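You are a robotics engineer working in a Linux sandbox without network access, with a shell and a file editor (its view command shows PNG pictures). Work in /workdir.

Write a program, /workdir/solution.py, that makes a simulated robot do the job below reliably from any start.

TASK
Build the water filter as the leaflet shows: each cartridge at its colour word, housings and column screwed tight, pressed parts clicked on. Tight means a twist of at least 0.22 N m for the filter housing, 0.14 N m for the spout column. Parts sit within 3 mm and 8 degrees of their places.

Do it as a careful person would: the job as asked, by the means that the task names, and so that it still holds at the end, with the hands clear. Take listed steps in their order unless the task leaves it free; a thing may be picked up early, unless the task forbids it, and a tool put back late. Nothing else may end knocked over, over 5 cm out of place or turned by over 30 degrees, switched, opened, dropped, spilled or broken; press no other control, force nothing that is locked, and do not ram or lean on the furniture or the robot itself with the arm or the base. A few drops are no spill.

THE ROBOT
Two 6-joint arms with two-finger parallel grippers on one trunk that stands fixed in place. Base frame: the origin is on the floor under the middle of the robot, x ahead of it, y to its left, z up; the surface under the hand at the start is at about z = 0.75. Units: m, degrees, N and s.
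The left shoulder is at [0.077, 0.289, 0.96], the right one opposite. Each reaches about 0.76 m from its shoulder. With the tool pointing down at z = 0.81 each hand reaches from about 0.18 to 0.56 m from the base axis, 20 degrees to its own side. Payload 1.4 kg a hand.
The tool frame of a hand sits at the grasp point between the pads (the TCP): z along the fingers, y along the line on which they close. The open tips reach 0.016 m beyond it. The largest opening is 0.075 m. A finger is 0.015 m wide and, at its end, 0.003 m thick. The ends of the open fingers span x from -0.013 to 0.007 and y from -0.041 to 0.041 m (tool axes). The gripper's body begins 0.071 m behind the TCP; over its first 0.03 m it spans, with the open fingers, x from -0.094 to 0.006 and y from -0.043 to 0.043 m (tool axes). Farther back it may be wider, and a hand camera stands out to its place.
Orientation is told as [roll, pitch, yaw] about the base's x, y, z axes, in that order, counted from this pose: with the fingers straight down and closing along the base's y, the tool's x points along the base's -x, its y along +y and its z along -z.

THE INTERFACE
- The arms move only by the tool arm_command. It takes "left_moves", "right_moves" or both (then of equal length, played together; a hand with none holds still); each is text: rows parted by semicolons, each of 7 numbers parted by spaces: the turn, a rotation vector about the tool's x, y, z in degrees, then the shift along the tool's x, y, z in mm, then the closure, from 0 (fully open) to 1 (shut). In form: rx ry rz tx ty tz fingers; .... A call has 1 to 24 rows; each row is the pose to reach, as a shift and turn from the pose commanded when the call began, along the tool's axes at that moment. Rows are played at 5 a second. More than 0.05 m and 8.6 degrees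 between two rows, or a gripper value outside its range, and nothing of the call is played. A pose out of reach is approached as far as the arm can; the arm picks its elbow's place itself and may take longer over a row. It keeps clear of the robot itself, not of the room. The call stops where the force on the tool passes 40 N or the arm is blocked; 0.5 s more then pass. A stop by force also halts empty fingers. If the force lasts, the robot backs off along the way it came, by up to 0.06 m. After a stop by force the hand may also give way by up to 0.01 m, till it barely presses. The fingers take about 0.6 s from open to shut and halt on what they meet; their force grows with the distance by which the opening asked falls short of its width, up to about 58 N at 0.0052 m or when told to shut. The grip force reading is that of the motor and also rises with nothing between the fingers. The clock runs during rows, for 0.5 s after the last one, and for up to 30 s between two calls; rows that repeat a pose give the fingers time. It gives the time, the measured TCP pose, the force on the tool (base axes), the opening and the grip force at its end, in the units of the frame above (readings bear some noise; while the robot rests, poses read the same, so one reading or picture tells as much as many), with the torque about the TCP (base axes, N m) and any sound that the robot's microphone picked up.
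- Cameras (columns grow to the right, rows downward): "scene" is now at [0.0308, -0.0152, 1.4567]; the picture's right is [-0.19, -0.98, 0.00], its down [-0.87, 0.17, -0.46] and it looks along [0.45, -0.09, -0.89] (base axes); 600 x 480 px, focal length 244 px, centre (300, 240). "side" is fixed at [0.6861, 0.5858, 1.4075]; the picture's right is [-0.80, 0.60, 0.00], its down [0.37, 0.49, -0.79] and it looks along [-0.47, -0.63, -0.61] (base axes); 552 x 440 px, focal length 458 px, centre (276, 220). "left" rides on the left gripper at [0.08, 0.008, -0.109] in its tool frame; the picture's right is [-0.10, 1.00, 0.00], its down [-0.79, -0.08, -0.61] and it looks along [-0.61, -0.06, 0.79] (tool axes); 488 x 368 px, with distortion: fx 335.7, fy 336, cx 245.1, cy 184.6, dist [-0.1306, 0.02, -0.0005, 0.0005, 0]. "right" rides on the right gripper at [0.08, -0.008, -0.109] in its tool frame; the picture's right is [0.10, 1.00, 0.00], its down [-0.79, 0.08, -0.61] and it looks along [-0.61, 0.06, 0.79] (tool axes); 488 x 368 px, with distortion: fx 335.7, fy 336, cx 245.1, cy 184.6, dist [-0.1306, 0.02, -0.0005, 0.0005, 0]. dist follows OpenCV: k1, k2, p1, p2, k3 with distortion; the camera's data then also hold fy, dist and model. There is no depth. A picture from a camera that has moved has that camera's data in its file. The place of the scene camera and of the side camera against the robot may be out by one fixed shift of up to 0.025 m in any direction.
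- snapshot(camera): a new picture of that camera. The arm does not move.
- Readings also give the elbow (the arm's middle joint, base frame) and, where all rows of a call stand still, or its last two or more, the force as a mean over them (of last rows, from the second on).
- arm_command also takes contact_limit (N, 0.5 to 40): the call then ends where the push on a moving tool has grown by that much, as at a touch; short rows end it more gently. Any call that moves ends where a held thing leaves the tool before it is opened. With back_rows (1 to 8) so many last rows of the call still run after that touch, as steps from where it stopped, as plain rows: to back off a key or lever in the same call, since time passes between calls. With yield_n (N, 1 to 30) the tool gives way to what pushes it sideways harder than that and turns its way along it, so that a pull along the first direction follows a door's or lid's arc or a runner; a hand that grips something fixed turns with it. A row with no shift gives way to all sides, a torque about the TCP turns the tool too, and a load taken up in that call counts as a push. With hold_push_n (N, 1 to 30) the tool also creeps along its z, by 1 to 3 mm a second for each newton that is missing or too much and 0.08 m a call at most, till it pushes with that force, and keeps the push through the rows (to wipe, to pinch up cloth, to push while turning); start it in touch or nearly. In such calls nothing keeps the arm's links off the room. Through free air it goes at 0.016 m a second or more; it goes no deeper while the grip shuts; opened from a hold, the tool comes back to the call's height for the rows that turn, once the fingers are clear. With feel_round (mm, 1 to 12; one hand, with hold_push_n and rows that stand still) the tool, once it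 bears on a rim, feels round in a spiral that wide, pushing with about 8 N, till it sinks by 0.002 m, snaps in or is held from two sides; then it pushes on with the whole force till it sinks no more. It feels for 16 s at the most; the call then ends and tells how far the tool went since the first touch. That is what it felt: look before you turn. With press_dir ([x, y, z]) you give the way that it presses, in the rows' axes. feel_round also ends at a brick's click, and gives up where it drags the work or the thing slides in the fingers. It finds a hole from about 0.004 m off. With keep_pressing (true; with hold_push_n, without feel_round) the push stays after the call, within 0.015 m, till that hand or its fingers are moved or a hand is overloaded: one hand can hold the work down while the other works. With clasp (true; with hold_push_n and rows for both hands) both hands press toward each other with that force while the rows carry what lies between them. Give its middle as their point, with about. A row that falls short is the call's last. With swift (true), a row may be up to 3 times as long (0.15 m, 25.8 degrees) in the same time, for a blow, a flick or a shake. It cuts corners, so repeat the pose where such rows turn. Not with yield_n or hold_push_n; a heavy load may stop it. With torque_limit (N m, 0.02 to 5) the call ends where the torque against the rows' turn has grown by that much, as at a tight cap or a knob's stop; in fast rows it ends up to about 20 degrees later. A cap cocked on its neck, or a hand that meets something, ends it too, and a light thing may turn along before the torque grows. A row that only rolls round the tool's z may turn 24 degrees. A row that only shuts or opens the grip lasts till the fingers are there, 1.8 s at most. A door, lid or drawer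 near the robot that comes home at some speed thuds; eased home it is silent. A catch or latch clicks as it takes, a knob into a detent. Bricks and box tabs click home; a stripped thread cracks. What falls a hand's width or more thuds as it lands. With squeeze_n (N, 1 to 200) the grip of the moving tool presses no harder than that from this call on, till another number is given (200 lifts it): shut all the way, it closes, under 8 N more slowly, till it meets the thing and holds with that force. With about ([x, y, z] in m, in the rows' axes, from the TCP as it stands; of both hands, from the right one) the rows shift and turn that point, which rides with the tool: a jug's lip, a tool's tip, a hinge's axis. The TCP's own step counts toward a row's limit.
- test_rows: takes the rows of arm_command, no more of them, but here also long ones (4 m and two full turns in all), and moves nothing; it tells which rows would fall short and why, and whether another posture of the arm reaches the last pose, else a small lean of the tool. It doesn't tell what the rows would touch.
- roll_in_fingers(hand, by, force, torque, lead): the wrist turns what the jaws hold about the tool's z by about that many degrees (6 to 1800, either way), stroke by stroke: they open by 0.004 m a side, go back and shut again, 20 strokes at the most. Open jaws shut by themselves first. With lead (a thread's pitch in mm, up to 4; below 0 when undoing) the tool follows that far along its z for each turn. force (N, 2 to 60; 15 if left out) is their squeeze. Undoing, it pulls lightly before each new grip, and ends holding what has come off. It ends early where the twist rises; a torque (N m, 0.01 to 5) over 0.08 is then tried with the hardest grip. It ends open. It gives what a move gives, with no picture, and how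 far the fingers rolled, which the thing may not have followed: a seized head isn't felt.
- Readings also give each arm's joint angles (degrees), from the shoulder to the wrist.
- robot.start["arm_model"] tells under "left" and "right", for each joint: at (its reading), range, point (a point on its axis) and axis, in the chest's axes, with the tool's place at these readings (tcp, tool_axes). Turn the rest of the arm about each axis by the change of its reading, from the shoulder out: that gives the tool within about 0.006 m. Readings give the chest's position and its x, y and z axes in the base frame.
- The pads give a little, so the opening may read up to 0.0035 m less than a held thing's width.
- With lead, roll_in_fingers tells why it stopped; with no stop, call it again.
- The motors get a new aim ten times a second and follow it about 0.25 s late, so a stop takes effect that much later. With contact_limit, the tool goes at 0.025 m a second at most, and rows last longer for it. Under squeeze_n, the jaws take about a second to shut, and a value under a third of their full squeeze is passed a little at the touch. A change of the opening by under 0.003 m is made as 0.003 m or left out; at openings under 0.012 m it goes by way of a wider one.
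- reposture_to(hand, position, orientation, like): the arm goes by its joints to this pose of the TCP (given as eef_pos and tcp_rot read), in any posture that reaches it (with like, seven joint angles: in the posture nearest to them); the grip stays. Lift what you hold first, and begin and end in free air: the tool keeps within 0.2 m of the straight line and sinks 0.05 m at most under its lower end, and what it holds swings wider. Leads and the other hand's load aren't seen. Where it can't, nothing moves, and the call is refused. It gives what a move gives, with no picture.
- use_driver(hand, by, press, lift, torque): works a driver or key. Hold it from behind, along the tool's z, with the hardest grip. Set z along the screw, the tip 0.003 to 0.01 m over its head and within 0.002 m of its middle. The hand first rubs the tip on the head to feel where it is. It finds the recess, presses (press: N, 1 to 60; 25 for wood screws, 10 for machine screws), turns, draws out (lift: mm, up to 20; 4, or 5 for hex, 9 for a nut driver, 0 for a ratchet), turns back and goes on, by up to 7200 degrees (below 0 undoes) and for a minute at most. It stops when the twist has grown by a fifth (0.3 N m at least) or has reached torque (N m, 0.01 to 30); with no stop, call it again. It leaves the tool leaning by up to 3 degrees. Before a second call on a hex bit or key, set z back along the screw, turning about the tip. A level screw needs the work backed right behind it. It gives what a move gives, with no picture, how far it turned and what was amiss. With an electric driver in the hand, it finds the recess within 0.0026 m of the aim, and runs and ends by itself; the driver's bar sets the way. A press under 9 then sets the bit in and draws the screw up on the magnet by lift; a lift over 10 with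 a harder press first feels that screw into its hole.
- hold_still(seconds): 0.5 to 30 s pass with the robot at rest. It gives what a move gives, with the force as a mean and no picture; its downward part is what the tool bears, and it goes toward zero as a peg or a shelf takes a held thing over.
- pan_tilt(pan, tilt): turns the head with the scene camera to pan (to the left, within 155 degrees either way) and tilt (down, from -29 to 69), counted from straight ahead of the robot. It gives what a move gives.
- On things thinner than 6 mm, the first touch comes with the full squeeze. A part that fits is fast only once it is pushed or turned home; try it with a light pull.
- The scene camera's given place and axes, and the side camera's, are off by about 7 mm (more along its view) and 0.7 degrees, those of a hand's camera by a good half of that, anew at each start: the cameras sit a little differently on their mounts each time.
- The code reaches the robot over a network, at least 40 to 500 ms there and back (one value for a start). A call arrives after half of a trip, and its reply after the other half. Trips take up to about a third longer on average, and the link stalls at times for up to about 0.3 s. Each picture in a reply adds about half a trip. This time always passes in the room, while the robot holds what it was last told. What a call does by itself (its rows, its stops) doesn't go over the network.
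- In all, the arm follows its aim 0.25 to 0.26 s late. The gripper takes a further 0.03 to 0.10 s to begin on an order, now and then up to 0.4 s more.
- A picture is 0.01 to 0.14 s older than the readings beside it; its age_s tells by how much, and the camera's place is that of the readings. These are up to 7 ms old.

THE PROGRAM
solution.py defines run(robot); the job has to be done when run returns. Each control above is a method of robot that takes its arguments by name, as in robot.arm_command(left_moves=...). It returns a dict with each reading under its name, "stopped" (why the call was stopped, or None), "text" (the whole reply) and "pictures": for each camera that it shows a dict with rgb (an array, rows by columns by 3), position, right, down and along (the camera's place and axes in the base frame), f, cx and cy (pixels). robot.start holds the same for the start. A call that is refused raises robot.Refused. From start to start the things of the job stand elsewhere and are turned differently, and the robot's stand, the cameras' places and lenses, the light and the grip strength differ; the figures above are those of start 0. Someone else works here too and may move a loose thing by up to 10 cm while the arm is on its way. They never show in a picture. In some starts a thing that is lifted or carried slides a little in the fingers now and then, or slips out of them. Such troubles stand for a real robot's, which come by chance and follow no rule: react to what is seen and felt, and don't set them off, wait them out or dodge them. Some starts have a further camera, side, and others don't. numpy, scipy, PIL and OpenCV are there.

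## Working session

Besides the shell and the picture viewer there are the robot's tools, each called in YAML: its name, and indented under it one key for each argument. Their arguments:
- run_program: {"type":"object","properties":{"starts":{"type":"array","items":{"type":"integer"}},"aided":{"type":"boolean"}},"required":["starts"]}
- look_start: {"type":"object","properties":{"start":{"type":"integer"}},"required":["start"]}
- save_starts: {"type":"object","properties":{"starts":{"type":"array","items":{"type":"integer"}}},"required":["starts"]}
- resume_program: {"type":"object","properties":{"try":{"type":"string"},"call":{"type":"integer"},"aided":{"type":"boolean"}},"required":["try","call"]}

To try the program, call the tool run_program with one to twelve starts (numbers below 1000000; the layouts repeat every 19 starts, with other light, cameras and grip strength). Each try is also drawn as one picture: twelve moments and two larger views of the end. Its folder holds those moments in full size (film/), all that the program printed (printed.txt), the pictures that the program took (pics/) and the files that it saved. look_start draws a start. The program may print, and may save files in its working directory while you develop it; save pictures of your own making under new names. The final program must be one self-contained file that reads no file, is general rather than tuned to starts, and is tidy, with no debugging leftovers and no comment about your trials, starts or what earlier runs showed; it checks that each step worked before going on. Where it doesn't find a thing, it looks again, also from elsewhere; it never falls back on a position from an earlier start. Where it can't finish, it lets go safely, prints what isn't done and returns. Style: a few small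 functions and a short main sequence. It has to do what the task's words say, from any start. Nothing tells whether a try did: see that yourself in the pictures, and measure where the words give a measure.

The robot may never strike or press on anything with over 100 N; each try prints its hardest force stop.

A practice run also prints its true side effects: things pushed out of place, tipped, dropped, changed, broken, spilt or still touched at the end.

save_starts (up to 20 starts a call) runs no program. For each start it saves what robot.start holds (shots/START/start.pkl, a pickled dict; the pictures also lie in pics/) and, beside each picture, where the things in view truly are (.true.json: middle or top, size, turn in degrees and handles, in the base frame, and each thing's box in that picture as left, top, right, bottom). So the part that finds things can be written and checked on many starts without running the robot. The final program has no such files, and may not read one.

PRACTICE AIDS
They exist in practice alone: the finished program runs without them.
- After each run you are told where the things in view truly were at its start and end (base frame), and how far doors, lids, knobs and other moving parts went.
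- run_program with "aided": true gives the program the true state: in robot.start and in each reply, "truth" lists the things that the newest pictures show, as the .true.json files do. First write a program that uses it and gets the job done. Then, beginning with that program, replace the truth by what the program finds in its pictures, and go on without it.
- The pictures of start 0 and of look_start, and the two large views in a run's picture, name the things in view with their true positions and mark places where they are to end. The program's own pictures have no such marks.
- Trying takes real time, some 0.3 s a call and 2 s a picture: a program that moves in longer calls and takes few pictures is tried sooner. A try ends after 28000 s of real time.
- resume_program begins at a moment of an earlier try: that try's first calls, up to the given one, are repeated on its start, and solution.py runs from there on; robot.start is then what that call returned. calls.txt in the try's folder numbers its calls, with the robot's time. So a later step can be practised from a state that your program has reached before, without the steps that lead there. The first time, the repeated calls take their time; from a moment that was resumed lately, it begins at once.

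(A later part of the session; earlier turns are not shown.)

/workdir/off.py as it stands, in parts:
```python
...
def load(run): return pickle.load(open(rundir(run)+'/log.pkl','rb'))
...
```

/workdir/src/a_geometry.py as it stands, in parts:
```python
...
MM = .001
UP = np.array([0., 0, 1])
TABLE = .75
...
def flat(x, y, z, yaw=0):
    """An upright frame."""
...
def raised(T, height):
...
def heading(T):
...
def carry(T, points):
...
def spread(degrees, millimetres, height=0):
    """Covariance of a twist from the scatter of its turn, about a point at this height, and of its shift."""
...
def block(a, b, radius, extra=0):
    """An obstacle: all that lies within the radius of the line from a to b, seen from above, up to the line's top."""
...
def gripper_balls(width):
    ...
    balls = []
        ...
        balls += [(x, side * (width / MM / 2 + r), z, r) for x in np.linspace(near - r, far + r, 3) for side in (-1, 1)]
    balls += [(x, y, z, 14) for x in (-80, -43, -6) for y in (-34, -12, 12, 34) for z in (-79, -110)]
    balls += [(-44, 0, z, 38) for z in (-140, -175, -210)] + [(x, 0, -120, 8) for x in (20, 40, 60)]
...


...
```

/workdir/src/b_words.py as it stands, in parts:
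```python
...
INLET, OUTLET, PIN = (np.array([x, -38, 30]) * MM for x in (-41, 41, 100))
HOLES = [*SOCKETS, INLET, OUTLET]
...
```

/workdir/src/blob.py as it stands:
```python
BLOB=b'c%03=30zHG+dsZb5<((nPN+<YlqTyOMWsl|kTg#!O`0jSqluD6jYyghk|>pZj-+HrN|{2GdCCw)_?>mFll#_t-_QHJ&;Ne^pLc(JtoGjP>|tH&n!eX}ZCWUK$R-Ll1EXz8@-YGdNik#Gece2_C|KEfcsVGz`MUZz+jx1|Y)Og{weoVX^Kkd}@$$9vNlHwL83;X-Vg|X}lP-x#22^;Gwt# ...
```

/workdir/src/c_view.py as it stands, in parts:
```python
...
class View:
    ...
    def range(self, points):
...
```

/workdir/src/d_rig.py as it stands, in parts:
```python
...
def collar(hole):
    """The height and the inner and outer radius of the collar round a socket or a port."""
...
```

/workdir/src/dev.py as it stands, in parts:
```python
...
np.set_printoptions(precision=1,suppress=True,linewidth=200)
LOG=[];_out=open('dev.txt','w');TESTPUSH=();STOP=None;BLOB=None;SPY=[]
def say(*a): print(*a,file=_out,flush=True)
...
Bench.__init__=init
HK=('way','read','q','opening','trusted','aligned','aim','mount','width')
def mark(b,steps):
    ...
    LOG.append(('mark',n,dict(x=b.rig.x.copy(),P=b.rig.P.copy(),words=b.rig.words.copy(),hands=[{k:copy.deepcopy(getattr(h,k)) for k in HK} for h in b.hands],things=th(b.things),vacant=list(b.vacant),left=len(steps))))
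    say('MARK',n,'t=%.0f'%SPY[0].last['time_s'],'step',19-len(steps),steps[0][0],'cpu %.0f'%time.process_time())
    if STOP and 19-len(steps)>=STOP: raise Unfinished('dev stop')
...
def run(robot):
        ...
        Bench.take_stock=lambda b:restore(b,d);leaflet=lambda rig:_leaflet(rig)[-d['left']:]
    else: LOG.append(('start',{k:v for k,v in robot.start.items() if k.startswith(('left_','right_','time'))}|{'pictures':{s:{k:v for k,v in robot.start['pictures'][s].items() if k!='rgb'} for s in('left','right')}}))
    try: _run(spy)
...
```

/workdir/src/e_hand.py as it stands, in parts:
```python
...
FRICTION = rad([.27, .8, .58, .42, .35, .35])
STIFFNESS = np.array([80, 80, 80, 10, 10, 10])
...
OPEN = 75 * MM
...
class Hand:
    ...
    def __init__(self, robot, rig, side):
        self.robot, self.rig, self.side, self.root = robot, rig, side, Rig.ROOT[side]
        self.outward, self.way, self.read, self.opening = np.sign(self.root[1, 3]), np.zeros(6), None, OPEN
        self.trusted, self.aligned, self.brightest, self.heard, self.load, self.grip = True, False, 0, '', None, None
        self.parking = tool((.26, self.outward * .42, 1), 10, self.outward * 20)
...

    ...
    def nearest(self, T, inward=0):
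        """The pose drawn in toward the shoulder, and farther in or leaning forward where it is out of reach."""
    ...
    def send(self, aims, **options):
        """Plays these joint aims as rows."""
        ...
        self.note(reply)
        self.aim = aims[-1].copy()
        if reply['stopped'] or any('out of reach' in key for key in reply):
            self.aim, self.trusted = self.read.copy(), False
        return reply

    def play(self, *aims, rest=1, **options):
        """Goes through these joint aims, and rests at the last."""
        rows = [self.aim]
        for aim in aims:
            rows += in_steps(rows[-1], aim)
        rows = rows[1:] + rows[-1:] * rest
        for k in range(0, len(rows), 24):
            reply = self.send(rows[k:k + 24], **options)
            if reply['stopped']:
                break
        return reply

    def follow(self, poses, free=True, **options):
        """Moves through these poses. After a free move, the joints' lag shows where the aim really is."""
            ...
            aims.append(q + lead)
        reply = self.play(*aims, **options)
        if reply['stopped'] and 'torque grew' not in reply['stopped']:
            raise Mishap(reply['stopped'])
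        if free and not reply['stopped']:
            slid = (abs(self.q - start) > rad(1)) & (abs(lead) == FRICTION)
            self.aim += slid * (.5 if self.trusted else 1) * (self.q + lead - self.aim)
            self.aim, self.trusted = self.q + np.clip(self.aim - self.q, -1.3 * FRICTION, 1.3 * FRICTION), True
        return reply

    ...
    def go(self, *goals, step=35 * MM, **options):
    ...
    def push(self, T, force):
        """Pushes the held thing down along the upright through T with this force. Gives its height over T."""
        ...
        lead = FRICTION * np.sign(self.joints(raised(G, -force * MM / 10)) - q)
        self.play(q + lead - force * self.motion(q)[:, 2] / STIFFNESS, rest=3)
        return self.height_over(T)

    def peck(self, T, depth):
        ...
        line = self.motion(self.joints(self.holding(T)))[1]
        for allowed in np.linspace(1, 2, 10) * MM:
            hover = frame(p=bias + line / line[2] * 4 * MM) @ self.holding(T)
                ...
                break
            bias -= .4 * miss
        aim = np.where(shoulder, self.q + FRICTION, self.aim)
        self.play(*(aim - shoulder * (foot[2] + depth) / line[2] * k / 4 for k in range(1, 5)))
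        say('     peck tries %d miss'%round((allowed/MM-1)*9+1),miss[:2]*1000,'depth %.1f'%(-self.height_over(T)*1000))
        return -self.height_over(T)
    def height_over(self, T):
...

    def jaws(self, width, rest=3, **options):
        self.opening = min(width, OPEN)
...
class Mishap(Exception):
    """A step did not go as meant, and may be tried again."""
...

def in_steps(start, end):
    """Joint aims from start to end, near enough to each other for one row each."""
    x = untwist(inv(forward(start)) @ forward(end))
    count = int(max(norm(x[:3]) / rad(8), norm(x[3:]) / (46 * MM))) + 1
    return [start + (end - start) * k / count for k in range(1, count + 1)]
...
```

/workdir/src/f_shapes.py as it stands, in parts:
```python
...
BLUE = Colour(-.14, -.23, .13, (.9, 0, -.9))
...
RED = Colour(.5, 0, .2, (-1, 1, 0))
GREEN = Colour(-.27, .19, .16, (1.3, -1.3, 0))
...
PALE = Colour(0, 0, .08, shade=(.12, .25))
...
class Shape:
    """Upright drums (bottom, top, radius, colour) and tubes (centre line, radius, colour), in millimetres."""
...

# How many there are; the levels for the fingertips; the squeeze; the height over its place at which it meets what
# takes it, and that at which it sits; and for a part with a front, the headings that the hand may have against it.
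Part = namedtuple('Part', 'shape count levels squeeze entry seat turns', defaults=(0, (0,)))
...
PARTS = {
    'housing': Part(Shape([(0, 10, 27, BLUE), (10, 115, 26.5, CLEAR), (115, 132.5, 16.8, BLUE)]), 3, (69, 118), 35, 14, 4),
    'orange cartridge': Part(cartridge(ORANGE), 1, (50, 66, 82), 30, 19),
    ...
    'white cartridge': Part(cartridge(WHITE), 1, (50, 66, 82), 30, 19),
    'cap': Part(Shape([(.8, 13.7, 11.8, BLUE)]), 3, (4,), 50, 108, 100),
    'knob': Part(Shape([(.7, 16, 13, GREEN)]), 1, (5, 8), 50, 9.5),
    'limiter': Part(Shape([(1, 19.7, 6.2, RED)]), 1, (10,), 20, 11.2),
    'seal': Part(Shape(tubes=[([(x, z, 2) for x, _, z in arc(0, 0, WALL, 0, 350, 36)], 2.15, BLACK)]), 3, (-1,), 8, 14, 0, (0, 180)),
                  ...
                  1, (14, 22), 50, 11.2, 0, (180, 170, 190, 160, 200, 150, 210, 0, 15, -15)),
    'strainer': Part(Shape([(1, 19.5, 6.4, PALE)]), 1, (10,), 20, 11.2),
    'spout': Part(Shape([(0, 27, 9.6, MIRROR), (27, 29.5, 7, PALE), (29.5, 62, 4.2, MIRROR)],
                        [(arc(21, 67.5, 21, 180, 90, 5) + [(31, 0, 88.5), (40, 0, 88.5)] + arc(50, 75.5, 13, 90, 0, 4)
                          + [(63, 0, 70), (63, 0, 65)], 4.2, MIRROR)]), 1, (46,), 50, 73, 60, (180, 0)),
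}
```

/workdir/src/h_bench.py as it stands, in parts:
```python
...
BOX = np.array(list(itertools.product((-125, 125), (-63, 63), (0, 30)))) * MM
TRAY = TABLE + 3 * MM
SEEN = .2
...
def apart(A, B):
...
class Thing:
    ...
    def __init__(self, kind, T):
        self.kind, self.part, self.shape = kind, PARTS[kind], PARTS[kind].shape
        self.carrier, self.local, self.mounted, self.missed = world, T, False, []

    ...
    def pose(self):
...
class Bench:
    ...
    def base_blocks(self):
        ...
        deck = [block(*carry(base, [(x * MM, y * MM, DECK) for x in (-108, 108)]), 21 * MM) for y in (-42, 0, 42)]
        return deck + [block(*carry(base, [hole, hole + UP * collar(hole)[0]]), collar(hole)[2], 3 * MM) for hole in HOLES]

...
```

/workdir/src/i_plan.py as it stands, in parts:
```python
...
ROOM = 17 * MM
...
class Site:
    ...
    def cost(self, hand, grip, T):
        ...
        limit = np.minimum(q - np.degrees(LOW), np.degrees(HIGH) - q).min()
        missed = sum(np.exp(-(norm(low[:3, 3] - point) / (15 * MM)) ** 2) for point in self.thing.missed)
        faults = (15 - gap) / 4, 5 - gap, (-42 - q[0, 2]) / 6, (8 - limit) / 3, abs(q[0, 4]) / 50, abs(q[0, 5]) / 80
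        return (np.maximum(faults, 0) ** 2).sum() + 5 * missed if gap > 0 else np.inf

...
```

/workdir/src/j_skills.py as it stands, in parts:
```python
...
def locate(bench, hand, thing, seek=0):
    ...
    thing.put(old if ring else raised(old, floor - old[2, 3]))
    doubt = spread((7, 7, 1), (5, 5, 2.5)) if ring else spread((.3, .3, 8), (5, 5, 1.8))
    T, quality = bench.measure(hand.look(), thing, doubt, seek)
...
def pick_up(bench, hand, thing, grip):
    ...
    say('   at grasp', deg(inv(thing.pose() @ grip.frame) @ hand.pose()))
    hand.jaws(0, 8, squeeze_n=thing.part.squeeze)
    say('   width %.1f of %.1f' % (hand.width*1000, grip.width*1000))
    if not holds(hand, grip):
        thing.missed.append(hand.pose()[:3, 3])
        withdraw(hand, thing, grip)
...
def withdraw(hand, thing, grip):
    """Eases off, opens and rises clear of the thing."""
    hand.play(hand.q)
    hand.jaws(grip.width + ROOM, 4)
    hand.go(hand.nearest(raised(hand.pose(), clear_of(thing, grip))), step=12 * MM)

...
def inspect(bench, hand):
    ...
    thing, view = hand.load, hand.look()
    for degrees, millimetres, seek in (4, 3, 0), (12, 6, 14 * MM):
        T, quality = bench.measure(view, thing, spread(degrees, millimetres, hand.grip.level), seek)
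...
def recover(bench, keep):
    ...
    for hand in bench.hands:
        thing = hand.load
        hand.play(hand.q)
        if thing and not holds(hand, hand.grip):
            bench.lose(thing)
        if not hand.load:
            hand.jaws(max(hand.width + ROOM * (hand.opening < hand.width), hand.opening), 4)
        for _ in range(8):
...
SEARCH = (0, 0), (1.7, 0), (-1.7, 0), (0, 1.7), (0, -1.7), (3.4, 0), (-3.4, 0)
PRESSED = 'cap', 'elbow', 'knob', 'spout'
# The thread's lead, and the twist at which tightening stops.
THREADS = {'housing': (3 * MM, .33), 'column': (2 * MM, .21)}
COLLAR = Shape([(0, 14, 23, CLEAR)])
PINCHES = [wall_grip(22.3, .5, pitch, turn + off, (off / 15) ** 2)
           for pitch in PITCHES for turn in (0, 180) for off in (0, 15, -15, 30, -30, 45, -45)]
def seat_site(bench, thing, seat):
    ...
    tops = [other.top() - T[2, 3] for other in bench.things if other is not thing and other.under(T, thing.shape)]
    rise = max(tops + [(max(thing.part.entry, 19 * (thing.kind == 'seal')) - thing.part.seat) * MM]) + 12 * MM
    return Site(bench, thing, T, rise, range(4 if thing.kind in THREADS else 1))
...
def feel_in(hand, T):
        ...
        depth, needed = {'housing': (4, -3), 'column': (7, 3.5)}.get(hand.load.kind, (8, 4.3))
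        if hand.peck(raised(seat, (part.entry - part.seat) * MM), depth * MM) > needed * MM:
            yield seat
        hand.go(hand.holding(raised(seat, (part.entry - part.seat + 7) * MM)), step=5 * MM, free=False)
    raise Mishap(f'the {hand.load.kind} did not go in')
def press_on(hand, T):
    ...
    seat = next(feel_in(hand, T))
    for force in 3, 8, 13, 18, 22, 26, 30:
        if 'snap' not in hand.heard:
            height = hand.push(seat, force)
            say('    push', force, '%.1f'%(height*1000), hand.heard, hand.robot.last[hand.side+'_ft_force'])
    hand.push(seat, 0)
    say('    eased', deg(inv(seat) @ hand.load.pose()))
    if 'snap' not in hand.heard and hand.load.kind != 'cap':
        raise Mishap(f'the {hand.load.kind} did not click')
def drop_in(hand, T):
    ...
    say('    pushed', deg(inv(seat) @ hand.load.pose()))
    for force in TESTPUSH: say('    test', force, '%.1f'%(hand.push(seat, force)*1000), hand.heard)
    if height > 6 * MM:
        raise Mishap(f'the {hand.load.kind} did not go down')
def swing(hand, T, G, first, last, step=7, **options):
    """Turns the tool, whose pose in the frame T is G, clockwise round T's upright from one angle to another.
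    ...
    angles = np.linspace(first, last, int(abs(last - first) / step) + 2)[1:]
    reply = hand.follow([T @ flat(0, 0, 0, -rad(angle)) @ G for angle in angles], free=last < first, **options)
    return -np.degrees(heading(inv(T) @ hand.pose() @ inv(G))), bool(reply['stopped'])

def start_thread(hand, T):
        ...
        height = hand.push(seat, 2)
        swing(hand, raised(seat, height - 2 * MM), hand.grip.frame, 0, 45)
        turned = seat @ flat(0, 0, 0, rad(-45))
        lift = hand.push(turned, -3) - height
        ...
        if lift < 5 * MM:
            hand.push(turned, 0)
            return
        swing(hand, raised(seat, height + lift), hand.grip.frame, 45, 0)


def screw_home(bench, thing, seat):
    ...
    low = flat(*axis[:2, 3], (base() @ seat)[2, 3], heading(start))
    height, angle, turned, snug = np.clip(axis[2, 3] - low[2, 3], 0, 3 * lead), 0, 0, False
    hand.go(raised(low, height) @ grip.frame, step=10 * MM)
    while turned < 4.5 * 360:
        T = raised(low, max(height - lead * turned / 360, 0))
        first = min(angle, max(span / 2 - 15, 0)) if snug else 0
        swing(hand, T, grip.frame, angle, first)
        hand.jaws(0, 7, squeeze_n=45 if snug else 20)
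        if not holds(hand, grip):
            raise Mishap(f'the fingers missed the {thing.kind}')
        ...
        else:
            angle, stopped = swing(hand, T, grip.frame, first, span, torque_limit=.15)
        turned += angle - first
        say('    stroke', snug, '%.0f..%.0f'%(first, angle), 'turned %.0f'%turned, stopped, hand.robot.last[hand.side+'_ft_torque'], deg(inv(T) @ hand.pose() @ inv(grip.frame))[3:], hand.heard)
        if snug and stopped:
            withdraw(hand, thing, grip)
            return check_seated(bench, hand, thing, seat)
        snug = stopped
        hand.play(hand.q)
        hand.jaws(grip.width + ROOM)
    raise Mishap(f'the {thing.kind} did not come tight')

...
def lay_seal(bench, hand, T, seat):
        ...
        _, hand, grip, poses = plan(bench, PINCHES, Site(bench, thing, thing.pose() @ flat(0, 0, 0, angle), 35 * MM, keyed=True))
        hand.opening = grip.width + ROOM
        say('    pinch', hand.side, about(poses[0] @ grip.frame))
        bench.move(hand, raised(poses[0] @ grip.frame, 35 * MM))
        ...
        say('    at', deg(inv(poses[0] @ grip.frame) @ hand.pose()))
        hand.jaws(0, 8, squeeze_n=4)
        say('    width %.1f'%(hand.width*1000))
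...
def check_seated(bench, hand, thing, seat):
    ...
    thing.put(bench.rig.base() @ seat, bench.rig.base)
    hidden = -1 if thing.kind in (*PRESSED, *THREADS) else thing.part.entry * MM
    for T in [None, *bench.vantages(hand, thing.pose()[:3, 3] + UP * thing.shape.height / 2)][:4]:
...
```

```bash
cd /workdir; python3 - <<'E'
def sub(p,*pairs):
    p='src/'+p;s=open(p).read()
    for old,new in zip(pairs[::2],pairs[1::2]):
        assert s.count(old)==1,(p,old,s.count(old));s=s.replace(old,new)
    open(p,'w').write(s)
open('ed.py','w').write('''def sub(p,*pairs):
    import glob
    p=glob.glob('/workdir/src/'+p+'*.py')[0];s=open(p).read()
    for old,new in zip(pairs[::2],pairs[1::2]):
        assert s.count(old)==1,(p,old,s.count(old));s=s.replace(old,new)
    open(p,'w').write(s)
''')
sub('a_geometry.py',
"    balls += [(x, y, z, 14) for x in (-80, -43, -6)",
"    balls += [(x, side * (width / MM / 2 + 8), -61, 9) for x in (-57, -88) for side in (-1, 1)]\n    balls += [(x, y, z, 14) for x in (-82, -43, -6)")
sub('f_shapes.py',
"'cap': Part(Shape([(.8, 13.7, 11.8, BLUE)]), 3, (4,), 50, 108, 100),","'cap': Part(Shape([(0, 13.2, 11.8, BLUE)]), 3, (4,), 40, 8, 100),",
"Shape([(.7, 16, 13, GREEN)]), 1, (5, 8)","Shape([(0, 16.5, 13, GREEN), (16.5, 18.5, 11, GREEN)]), 1, (5, 8)",
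"Shape([(1, 19.7, 6.2, RED)])","Shape([(0, 19.2, 6.2, RED)])",
"Shape([(1, 19.5, 6.4, PALE)])","Shape([(0, 19.2, 6.4, PALE)])",
"3, (69, 118), 35, 14, 4)","3, (69, 118), 35, 10, 4)",
"1, (46,), 50, 73, 60, (180, 0))","1, (46,), 50, 13, 60, (180, 0))",
"""# How many there are; the levels for the fingertips; the squeeze; the height over its place at which it meets what
# takes it, and that at which it sits; and for a part with a front, the headings that the hand may have against it.""",
"""# How many there are; the levels for the fingertips; the squeeze; how far it goes into what takes it, and how high over
# the deck it then sits; and for a part with a front, the headings that the hand may have against it.""")
sub('h_bench.py',"TRAY = TABLE + 3 * MM","TRAY = TABLE + 3.7 * MM",
"""        return deck + [block(*carry(base, [hole, hole + UP * collar(hole)[0]]), collar(hole)[2], 3 * MM) for hole in HOLES]""",
"""        collars = [block(*carry(base, [hole, hole + UP * collar(hole)[0]]), collar(hole)[2], 3 * MM) for hole in HOLES]
        return deck + collars + [block(*carry(base, [PIN, PIN]), 4 * MM, 10 * MM)]""")
sub('i_plan.py',
"""        missed = sum(np.exp(-(norm(low[:3, 3] - point) / (15 * MM)) ** 2) for point in self.thing.missed)
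        faults = (15 - gap) / 4, 5 - gap,""",
"""        failed = sum(np.exp(-(norm(low - pose) / .3) ** 2 - (apart(low, pose) / .03) ** 2) for pose in self.thing.failed)
        faults = (15 - gap) / 4, 7 - gap,""",
"+ 5 * missed if gap > 0","+ 5 * failed if gap > 0")
sub('h_bench.py',"self.mounted, self.missed = world, T, False, []","self.mounted, self.failed, self.turned = world, T, False, [], 0")
sub('e_hand.py',
"""        self.outward, self.way, self.read, self.opening = np.sign(self.root[1, 3]), np.zeros(6), None, OPEN
""","""        self.outward, self.way, self.read, self.opening, self.asked = np.sign(self.root[1, 3]), np.zeros(6), None, OPEN, OPEN
""",
"""        self.aim = aims[-1].copy()
        if reply['stopped'] or any('out of reach' in key for key in reply):
            self.aim, self.trusted = self.read.copy(), False
        return reply

    def play(self, *aims, rest=1, **options):
        \"\"\"Goes through these joint aims, and rests at the last.\"\"\"
        rows = [self.aim]
        for aim in aims:
            rows += in_steps(rows[-1], aim)
        rows = rows[1:] + rows[-1:] * rest
        for k in range(0, len(rows), 24):
            reply = self.send(rows[k:k + 24], **options)
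            if reply['stopped']:
                break
        return reply
""","""        self.aim, self.asked = aims[-1].copy(), self.opening
        if reply['stopped'] or any('out of reach' in key for key in reply):
            self.aim, self.trusted = self.read.copy(), False
        return reply['stopped']

    def play(self, *aims, rest=1, until='torque grew', **options):
        \"\"\"Sets the fingers, goes through these joint aims and rests at the last. True if the expected stop ended that.\"\"\"
        rows = [self.aim]
        for aim in aims:
            rows += in_steps(rows[-1], aim, 3 if options.get('swift') else 1)
        rows = rows[int(self.opening == self.asked):] + rows[-1:] * rest
        for k in range(0, len(rows), 24):
            stopped = self.send(rows[k:k + 24], **options)
            if stopped and until not in stopped:
                raise Mishap(stopped)
            if stopped:
                return True
        return False
""",
"""        reply = self.play(*aims, **options)
        if reply['stopped'] and 'torque grew' not in reply['stopped']:
            raise Mishap(reply['stopped'])
        if free and not reply['stopped']:""","""        stopped = self.play(*aims, **options)
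        if free and not stopped:""",
"""1.3 * FRICTION), True
        return reply""","""1.3 * FRICTION), True
        return stopped""",
"/ STIFFNESS, rest=3)","/ STIFFNESS, rest=3, until='blocked')",
"""        for allowed in np.linspace(1, 2, 10) * MM:""","""        for allowed in np.linspace(1, 2.2, 8) * MM:""",
"""            bias -= .4 * miss
""","""            bias = np.clip(bias - .4 * miss, -2.5 * MM, 2.5 * MM)
        if norm(miss) > 4 * MM:
            raise Mishap('the hand is held up on its way')
""",
"round((allowed/MM-1)*9+1)","round((allowed/MM-1)/1.2*7+1)",
"""    def jaws(self, width, rest=3, **options):""","""    def jaws(self, width, rest=1, **options):""",
"def in_steps(start, end):","def in_steps(start, end, stretch):",
"norm(x[3:]) / (46 * MM))) + 1","norm(x[3:]) / (46 * MM)) / stretch) + 1")
sub('j_skills.py',
"spread((.3, .3, 8), (5, 5, 1.8))","spread((.3, .3, 8 if thing.shape.keyed else .01), (5, 5, 1.8))",
"hand.jaws(0, 8, squeeze_n=thing.part.squeeze)","hand.jaws(0, 6 if thing.kind == 'seal' else 2, squeeze_n=thing.part.squeeze)",
"thing.missed.append(hand.pose()[:3, 3])","thing.failed.append(hand.pose())",
"""    hand.jaws(grip.width + ROOM, 4)
    hand.go(hand.nearest(""","""    hand.jaws(grip.width + ROOM)
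    hand.go(hand.nearest(""",
"""    for degrees, millimetres, seek in (4, 3, 0), (12, 6, 14 * MM):""",
"""    lean = 1 if thing.shape.drums and thing.shape.height < 40 * MM else 4
    for degrees, millimetres, seek in (lean, 3, 0), (12, 6, 14 * MM):""",
"hand.opening), 4)","hand.opening))",
"PRESSED = 'cap', 'elbow'","PRESSED = 'elbow'",
"[(max(thing.part.entry, 19 * (thing.kind == 'seal')) - thing.part.seat) * MM]","[max(thing.part.entry, 19 * (thing.kind == 'seal')) * MM]",
"raised(seat, (part.entry - part.seat) * MM)","raised(seat, part.entry * MM)",
"raised(seat, (part.entry - part.seat + 7) * MM)","raised(seat, (part.entry + 7) * MM)",
"""    for force in 3, 8, 13, 18, 22, 26, 30:
        if 'snap' not in hand.heard:
            height = hand.push(seat, force)
            say('    push', force, '%.1f'%(height*1000), hand.heard, hand.robot.last[hand.side+'_ft_force'])""",
"""    for force in 3, 8, 13, 18, 22, 26, 30:
        if 'snap' not in hand.heard:
            hand.push(seat, force)
            say('    push', force, '%.1f'%(hand.height_over(seat)*1000), hand.heard, hand.robot.last[hand.side+'_ft_force'], hand.robot.last[hand.side+'_ft_torque'])""",
" and hand.load.kind != 'cap':",":",
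"""    for force in TESTPUSH: say('    test', force, '%.1f'%(hand.push(seat, force)*1000), hand.heard)
""","",
"""    reply = hand.follow([T @ flat(0, 0, 0, -rad(angle)) @ G for angle in angles], free=last < first, **options)
    return -np.degrees(heading(inv(T) @ hand.pose() @ inv(G))), bool(reply['stopped'])""",
"""    poses = [T @ flat(0, 0, 0, -rad(angle)) @ G for angle in angles]
    stopped = hand.follow(poses, free=last < first, swift=step > 8, **options)
    return -np.degrees(heading(inv(T) @ hand.pose() @ inv(G))), stopped""",
"""    height, angle, turned, snug = np.clip(axis[2, 3] - low[2, 3], 0, 3 * lead), 0, 0, False
    hand.go(raised(low, height) @ grip.frame, step=10 * MM)
    while turned < 4.5 * 360:
        T = raised(low, max(height - lead * turned / 360, 0))
        first = min(angle, max(span / 2 - 15, 0)) if snug else 0
        swing(hand, T, grip.frame, angle, first)
        hand.jaws(0, 7, squeeze_n=45 if snug else 20)
""","""    angle, snug = 0, False
    hand.go(raised(low, lead * max(TURNS - thing.turned, 0) / 360) @ grip.frame, step=10 * MM)
    while thing.turned < TURNS + 400:
        T = raised(low, lead * max(TURNS - thing.turned, 0) / 360)
        first = min(angle, max(span / 2 - 15, 0)) if snug else 0
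        swing(hand, T, grip.frame, angle, first, 15)
        hand.jaws(0, squeeze_n=45 if snug else 20)
""",
"""        else:
            angle, stopped = swing(hand, T, grip.frame, first, span, torque_limit=.15)
        turned += angle - first""",
"""        elif thing.turned + span < TURNS - 40:
            angle, stopped = swing(hand, T, grip.frame, first, span, 13)
        else:
            angle, stopped = swing(hand, T, grip.frame, first, span, torque_limit=.15)
        thing.turned += angle - first""",
"'turned %.0f'%turned","'turned %.0f'%thing.turned",
"""        if snug and stopped:
""","""        if snug and stopped:
            TIGHT(hand, T, grip.frame, angle)
""",
"""        hand.play(hand.q)
        hand.jaws(grip.width + ROOM)
    raise""","""        hand.opening = grip.width + ROOM
    raise""",
"""'column': (2 * MM, .21)}
""","""'column': (2 * MM, .21)}
TURNS, FIRST_TURN = 3 * 360, 45
""",
"""hand.grip.frame, 0, 45)
        turned = seat @ flat(0, 0, 0, rad(-45))""","""hand.grip.frame, 0, FIRST_TURN)
        turned = seat @ flat(0, 0, 0, -rad(FIRST_TURN))""",
"""            hand.push(turned, 0)
            return
        swing(hand, raised(seat, height + lift), hand.grip.frame, 45, 0)""","""            hand.push(turned, 0)
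            hand.load.turned = FIRST_TURN
            return
        swing(hand, raised(seat, height + lift), hand.grip.frame, FIRST_TURN, 0)""",
"hand.jaws(0, 8, squeeze_n=4)","hand.jaws(0, 6, squeeze_n=4)",
"(*PRESSED, *THREADS) else","('cap', *PRESSED, *THREADS) else",
"""        thing = hand.load
        hand.play(hand.q)
""","""        thing = hand.load
        if thing:
            thing.failed.append(hand.pose())
        hand.play(hand.q)
""")
sub('dev.py',"TESTPUSH=();","TIGHT=lambda *a:None;ONLY=None;","HK=('way',","HK=('asked','way',",
"    else: LOG.append(('start'","    elif ONLY:\n        _leaflet=leaflet;leaflet=lambda rig:[_leaflet(rig)[k-1] for k in ONLY]\n    if not BLOB: LOG.append(('start'",
"'step',19-len(steps),steps[0][0]","'step',19-len(steps) if not ONLY else 0,steps[0][0]")
E
cat > x1.py <<'E'
ONLY=[1,10,16,17,18]
def TIGHT(hand,T,G,angle):
    for more in (0,1,2,3,4,6,8):
        a,_=swing(hand,T,G,angle+more-.1,angle+more,rest=3);r=hand.robot.last
        say('      static',more,'%.1f'%(a-angle),r[hand.side+'_ft_torque'],r[hand.side+'_ft_force'],hand.heard)
E
./b.sh x1.py; grep -n "missed" src/*.py; cat p3.py
```

```text
src/j_skills.py:37:        raise Mishap(f'the fingers missed the {thing.kind}')
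src/j_skills.py:255:            raise Mishap(f'the fingers missed the {thing.kind}')
from off import *
NAME={'filter housing':'housing','mineral cartridge':'orange cartridge','carbon cartridge':'black cartridge','sediment cartridge':'white cartridge','cartridge cap':'cap','flow limiter':'limiter','housing seal':'seal','inlet elbow':'elbow'}
class Fake:
    def __init__(s,st): s.start=st
def layout(s):
    T={}
    for f in glob.glob(f'shots/{s}/pics/*.true.json'):
        for t in json.load(open(f))['things']: T[(t['name'],tuple(t['centre']))]=t
    b=Bench(Fake(pickle.load(open(f'shots/{s}/start.pkl','rb'))));b.rig.words=np.eye(3)
    for t in T.values():
        if t['name']=='filter base': b.rig.x[48:]=*t['centre'][:2],rad(t['yaw'])
        elif t['name'] in NAME: b.things.append(Thing(NAME[t['name']],flat(*t['centre'][:2],.759 if 'seal' in t['name'] else .754,np.pi)))
    el=[t for t in b.things if t.kind=='elbow'][0];el.local[0,3]+=.007;p=el.local[:3,3]
    for k,d in(('strainer',(-.015,.065)),('knob',(-.011,-.069)),('column',(.1225,-.017)),('spout',(.098,-.141))): b.things.append(Thing(k,flat(p[0]+d[0],p[1]+d[1],.754,np.pi)))
    return b
if __name__=='__main__':
  for s in map(int,sys.argv[1:]):
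    b=layout(s);t0=time.time();out=[]
    for kind,place in leaflet(b.rig):
        seat=flat(*place+UP*PARTS[kind].seat*MM,-np.pi/2);txt=kind[:3]
        for _ in range(3):
            things=[t for t in b.things if t.kind==kind and not t.mounted];target=seat_site(b,things[0],seat)
            thing=min(things,key=lambda thing:min(plan(b,grips(kind),Site(b,thing,thing.pose()),target).cost,20)+30*apart(thing.pose(),target.T))
            total,(_,hand,grip,poses),direct=plan_transfer(b,thing,target)
            if total==np.inf: txt+=' !!!INF';break
            txt+=' %s%s l%d %s c%.0f'%('' if direct else 'RELAY ',hand.side[0],round(grip.level*1000),about(poses[1]@grip.frame).replace(' ',''),total)
            if kind not in('seal','spout') and not b.on_base(thing.pose()[:3,3]): b.vacant.append(thing.pose()[:3,3])
            thing.put(poses[1])
            if direct: break
        thing.put(b.rig.base()@seat);thing.mounted=True
        if kind in THREADS:
            try: h,g,T,span=plan_strokes(b,thing);txt+=' [%s l%d %s %d]'%(h.side[0],round(g.level*1000),about(T@g.frame).replace(' ',''),span)
            except Mishap: txt+=' [!!!]'
        if kind=='seal':
            c=[plan(b,PINCHES,Site(b,thing,thing.pose()@flat(0,0,0,a),.035,keyed=True)) for a in rad([0,45,90,135])];w=max(c,key=lambda p:p.cost);txt+=' (%.0f %s)'%(w.cost,w.grip and about(w.poses[0]@w.grip.frame)[:3])
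        out.append(txt)
    print('S%d %.0fs'%(s,time.time()-t0),'; '.join(out))
```

```bash
cd /workdir; python3 p3.py 4 0 7 2>&1 | sed 's/.*; str/str/' | cut -c1-400
```

```text
str l l10 p41y-25 c2; lim r l10 p41y32 c1; elb r l22 p41y30 c5; col r l34 p41y32 c2 [r l42 p41y62 110]; kno r l5 p41y24 c2; spo r l46 p20y0 c0
str r l10 p-20y135 c5; lim r l10 p41y34 c2; elb RELAY r l14 p10y65 c13 l l14 p-10y-165 c6; col r l42 p34y34 c2 [r l42 p34y64 120]; kno r l5 p48y54 c5; spo r l46 p20y0 c0
str r l10 p41y23 c1; lim r l10 p41y-1 c1; elb r l14 p41y1 c2; col r l34 p41y29 c2 [r l42 p55y64 120]; kno r l5 p41y7 c1; spo r l46 p20y1 c0
```

run_program:
  starts: [42,38,45,47]
  aided: true

```text
start 42: the program ran to its end; ended at 937 s after 433 calls; force stops 0; side effects: none; picture: runs/023_start42/film.png
truly, at the start (base frame, m): filter base middle [0.45, -0.04, 0.776], turned -90.0 degrees; housing seal middle [0.505, -0.245, 0.763], turned -90.0 degrees; sediment cartridge middle [0.39, 0.289, 0.808], turned -13.0 degrees; cartridge cap middle [0.305, 0.345, 0.761], turned -90.0 degrees; housing seal middle [0.505, -0.335, 0.763], turned -90.0 degrees; carbon cartridge middle [0.4, 0.165, 0.808], turned -90.0 degrees; cartridge cap middle [0.305, 0.255, 0.761], turned -90.0 degrees; housing seal middle [0.505, -0.425, 0.763], turned -90.0 degrees; mineral cartridge middle [0.4, 0.345, 0.808], turned -90.0 degrees; cartridge cap middle [0.305, 0.165, 0.761], turned -90.0 degrees; inlet strainer middle [0.305, -0.235, 0.764], turned -90.0 degrees; flow limiter middle [0.4, -0.235, 0.764], turned -90.0 degrees; filter housing middle [0.623, 0.341, 0.816], turned 94.0 degrees; filter housing middle [0.5, 0.255, 0.82], turned -90.0 degrees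; filter housing middle [0.5, 0.165, 0.82], turned -90.0 degrees; inlet elbow middle [0.313, -0.3, 0.772], turned -90.0 degrees
truly, at the end (base frame, m): filter base middle [0.45, -0.04, 0.776], turned -90.0 degrees; housing seal middle [0.473, -0.122, 0.79], turned -77.0 degrees; sediment cartridge middle [0.39, 0.289, 0.808], turned -13.0 degrees; cartridge cap middle [0.305, 0.345, 0.761], turned -90.0 degrees; housing seal middle [0.477, -0.118, 0.797], turned -48.0 degrees; carbon cartridge middle [0.4, 0.165, 0.808], turned -90.0 degrees; cartridge cap middle [0.305, 0.255, 0.761], turned -90.0 degrees; housing seal middle [0.472, -0.123, 0.803], turned -65.0 degrees; mineral cartridge middle [0.4, 0.345, 0.808], turned -90.0 degrees; cartridge cap middle [0.305, 0.165, 0.761], turned -90.0 degrees; inlet strainer middle [0.251, -0.273, 0.78], turned 22.0 degrees; flow limiter middle [0.374, -0.21, 0.79], turned -80.0 degrees; filter housing middle [0.623, 0.341, 0.816], turned 94.0 degrees; filter housing middle [0.5, 0.255, 0.82], turned -90.0 degrees; filter housing middle [0.5, 0.165, 0.82], turned -90.0 degrees; inlet elbow middle [0.299, -0.288, 0.79], turned -80.0 degrees
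Stopped: no seal was found. Not mounted: seal, housing, column, knob, spout

start 38: the program ran to its end; ended at 1172 s after 581 calls; force stops 0; side effects: none; picture: runs/023_start38/film.png
truly, at the start (base frame, m): filter base middle [0.35, -0.09, 0.776], turned -90.0 degrees; housing seal middle [0.384, -0.273, 0.76], turned 130.0 degrees; sediment cartridge middle [0.3, 0.205, 0.808], turned -90.0 degrees; cartridge cap middle [0.205, 0.295, 0.761], turned -90.0 degrees; housing seal middle [0.411, -0.383, 0.763], turned -91.0 degrees; carbon cartridge middle [0.3, 0.115, 0.808], turned -90.0 degrees; cartridge cap middle [0.205, 0.205, 0.761], turned -90.0 degrees; housing seal middle [0.384, -0.475, 0.762], turned -113.0 degrees; mineral cartridge middle [0.3, 0.295, 0.808], turned -90.0 degrees; cartridge cap middle [0.205, 0.115, 0.761], turned -90.0 degrees; inlet strainer middle [0.213, -0.28, 0.764], turned -91.0 degrees; flow limiter middle [0.308, -0.281, 0.764], turned -91.0 degrees; filter housing middle [0.425, 0.299, 0.82], turned -16.0 degrees; filter housing middle [0.519, 0.199, 0.816], turned 158.0 degrees; filter housing middle [0.4, 0.115, 0.82], turned -90.0 degrees; inlet elbow middle [0.22, -0.345, 0.772], turned -91.0 degrees
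truly, at the end (base frame, m): filter base middle [0.347, -0.091, 0.776], turned -91.0 degrees; housing seal middle [0.369, -0.174, 0.782], turned 149.0 degrees; sediment cartridge middle [0.3, 0.205, 0.808], turned -90.0 degrees; cartridge cap middle [0.205, 0.295, 0.761], turned -90.0 degrees; housing seal middle [0.411, -0.383, 0.763], turned -91.0 degrees; carbon cartridge middle [0.3, 0.115, 0.808], turned -90.0 degrees; cartridge cap middle [0.205, 0.205, 0.761], turned -90.0 degrees; housing seal middle [0.384, -0.475, 0.762], turned -113.0 degrees; mineral cartridge middle [0.3, 0.295, 0.808], turned -90.0 degrees; cartridge cap middle [0.205, 0.115, 0.761], turned -90.0 degrees; inlet strainer middle [0.209, -0.265, 0.76], turned -166.0 degrees; flow limiter middle [0.308, -0.281, 0.764], turned -91.0 degrees; filter housing middle [0.425, 0.299, 0.82], turned -16.0 degrees; filter housing middle [0.519, 0.199, 0.816], turned 158.0 degrees; filter housing middle [0.368, -0.174, 0.851], turned -132.0 degrees; inlet elbow middle [0.22, -0.347, 0.772], turned -92.0 degrees
Stopped: the fingers missed the spout. Not mounted: spout

start 45: the program ran to its end; ended at 824 s after 443 calls; force stops 0; side effects: none; picture: runs/023_start45/film.png
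truly, at the start (base frame, m): filter base middle [0.552, -0.147, 0.776], turned -89.0 degrees; housing seal middle [0.623, -0.35, 0.762], turned 33.0 degrees; sediment cartridge middle [0.492, 0.163, 0.808], turned -95.0 degrees; cartridge cap middle [0.406, 0.262, 0.761], turned -95.0 degrees; housing seal middle [0.605, -0.435, 0.763], turned -90.0 degrees; carbon cartridge middle [0.484, 0.074, 0.808], turned -95.0 degrees; cartridge cap middle [0.398, 0.172, 0.761], turned -95.0 degrees; housing seal middle [0.645, -0.523, 0.764], turned 17.0 degrees; mineral cartridge middle [0.501, 0.253, 0.808], turned -95.0 degrees; cartridge cap middle [0.389, 0.083, 0.761], turned -95.0 degrees; inlet strainer middle [0.405, -0.335, 0.764], turned -90.0 degrees; flow limiter middle [0.5, -0.335, 0.764], turned -90.0 degrees; filter housing middle [0.712, 0.237, 0.816], turned 32.0 degrees; filter housing middle [0.592, 0.222, 0.82], turned -106.0 degrees; filter housing middle [0.583, 0.064, 0.82], turned -95.0 degrees; inlet elbow middle [0.413, -0.4, 0.772], turned -90.0 degrees
truly, at the end (base frame, m): filter base middle [0.552, -0.147, 0.776], turned -89.0 degrees; housing seal middle [0.576, -0.229, 0.782], turned 40.0 degrees; sediment cartridge middle [0.492, 0.163, 0.808], turned -95.0 degrees; cartridge cap middle [0.406, 0.262, 0.761], turned -95.0 degrees; housing seal middle [0.605, -0.435, 0.763], turned -90.0 degrees; carbon cartridge middle [0.484, 0.074, 0.808], turned -95.0 degrees; cartridge cap middle [0.398, 0.172, 0.761], turned -95.0 degrees; housing seal middle [0.645, -0.523, 0.764], turned 17.0 degrees; mineral cartridge middle [0.501, 0.253, 0.808], turned -95.0 degrees; cartridge cap middle [0.389, 0.083, 0.761], turned -95.0 degrees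; inlet strainer middle [0.405, -0.335, 0.764], turned -90.0 degrees; flow limiter middle [0.5, -0.335, 0.764], turned -90.0 degrees; filter housing middle [0.712, 0.237, 0.816], turned 32.0 degrees; filter housing middle [0.592, 0.222, 0.82], turned -106.0 degrees; filter housing middle [0.576, -0.229, 0.851], turned -102.0 degrees; inlet elbow middle [0.413, -0.4, 0.772], turned -90.0 degrees

start 47: the program ran to its end; ended at 1036 s after 434 calls; force stops 0; side effects: none; picture: runs/023_start47/film.png
truly, at the start (base frame, m): filter base middle [0.5, 0.01, 0.776], turned -90.0 degrees; housing seal middle [0.509, -0.184, 0.76], turned -116.0 degrees; sediment cartridge middle [0.442, 0.338, 0.808], turned 11.0 degrees; cartridge cap middle [0.355, 0.395, 0.761], turned -90.0 degrees; housing seal middle [0.555, -0.285, 0.763], turned -90.0 degrees; carbon cartridge middle [0.45, 0.215, 0.808], turned -90.0 degrees; cartridge cap middle [0.355, 0.305, 0.761], turned -90.0 degrees; housing seal middle [0.583, -0.379, 0.764], turned 36.0 degrees; mineral cartridge middle [0.45, 0.395, 0.808], turned -90.0 degrees; cartridge cap middle [0.355, 0.215, 0.761], turned -90.0 degrees; inlet strainer middle [0.355, -0.185, 0.764], turned -90.0 degrees; flow limiter middle [0.45, -0.185, 0.764], turned -90.0 degrees; filter housing middle [0.703, 0.366, 0.816], turned 115.0 degrees; filter housing middle [0.55, 0.305, 0.82], turned -90.0 degrees; filter housing middle [0.55, 0.215, 0.82], turned -90.0 degrees; inlet elbow middle [0.363, -0.25, 0.772], turned -90.0 degrees
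truly, at the end (base frame, m): filter base middle [0.5, 0.01, 0.776], turned -90.0 degrees; housing seal middle [0.509, -0.184, 0.76], turned -116.0 degrees; sediment cartridge middle [0.442, 0.338, 0.808], turned 11.0 degrees; cartridge cap middle [0.355, 0.395, 0.761], turned -90.0 degrees; housing seal middle [0.555, -0.285, 0.763], turned -90.0 degrees; carbon cartridge middle [0.45, 0.215, 0.808], turned -90.0 degrees; cartridge cap middle [0.355, 0.305, 0.761], turned -90.0 degrees; housing seal middle [0.583, -0.379, 0.764], turned 36.0 degrees; mineral cartridge middle [0.45, 0.395, 0.808], turned -90.0 degrees; cartridge cap middle [0.355, 0.215, 0.761], turned -90.0 degrees; inlet strainer middle [0.355, -0.185, 0.764], turned -90.0 degrees; flow limiter middle [0.45, -0.185, 0.764], turned -90.0 degrees; filter housing middle [0.703, 0.366, 0.816], turned 115.0 degrees; filter housing middle [0.55, 0.305, 0.82], turned -90.0 degrees; filter housing middle [0.55, 0.215, 0.82], turned -90.0 degrees; inlet elbow middle [0.363, -0.25, 0.772], turned -90.0 degrees
Stopped: the base was not found. Not mounted: all parts
```

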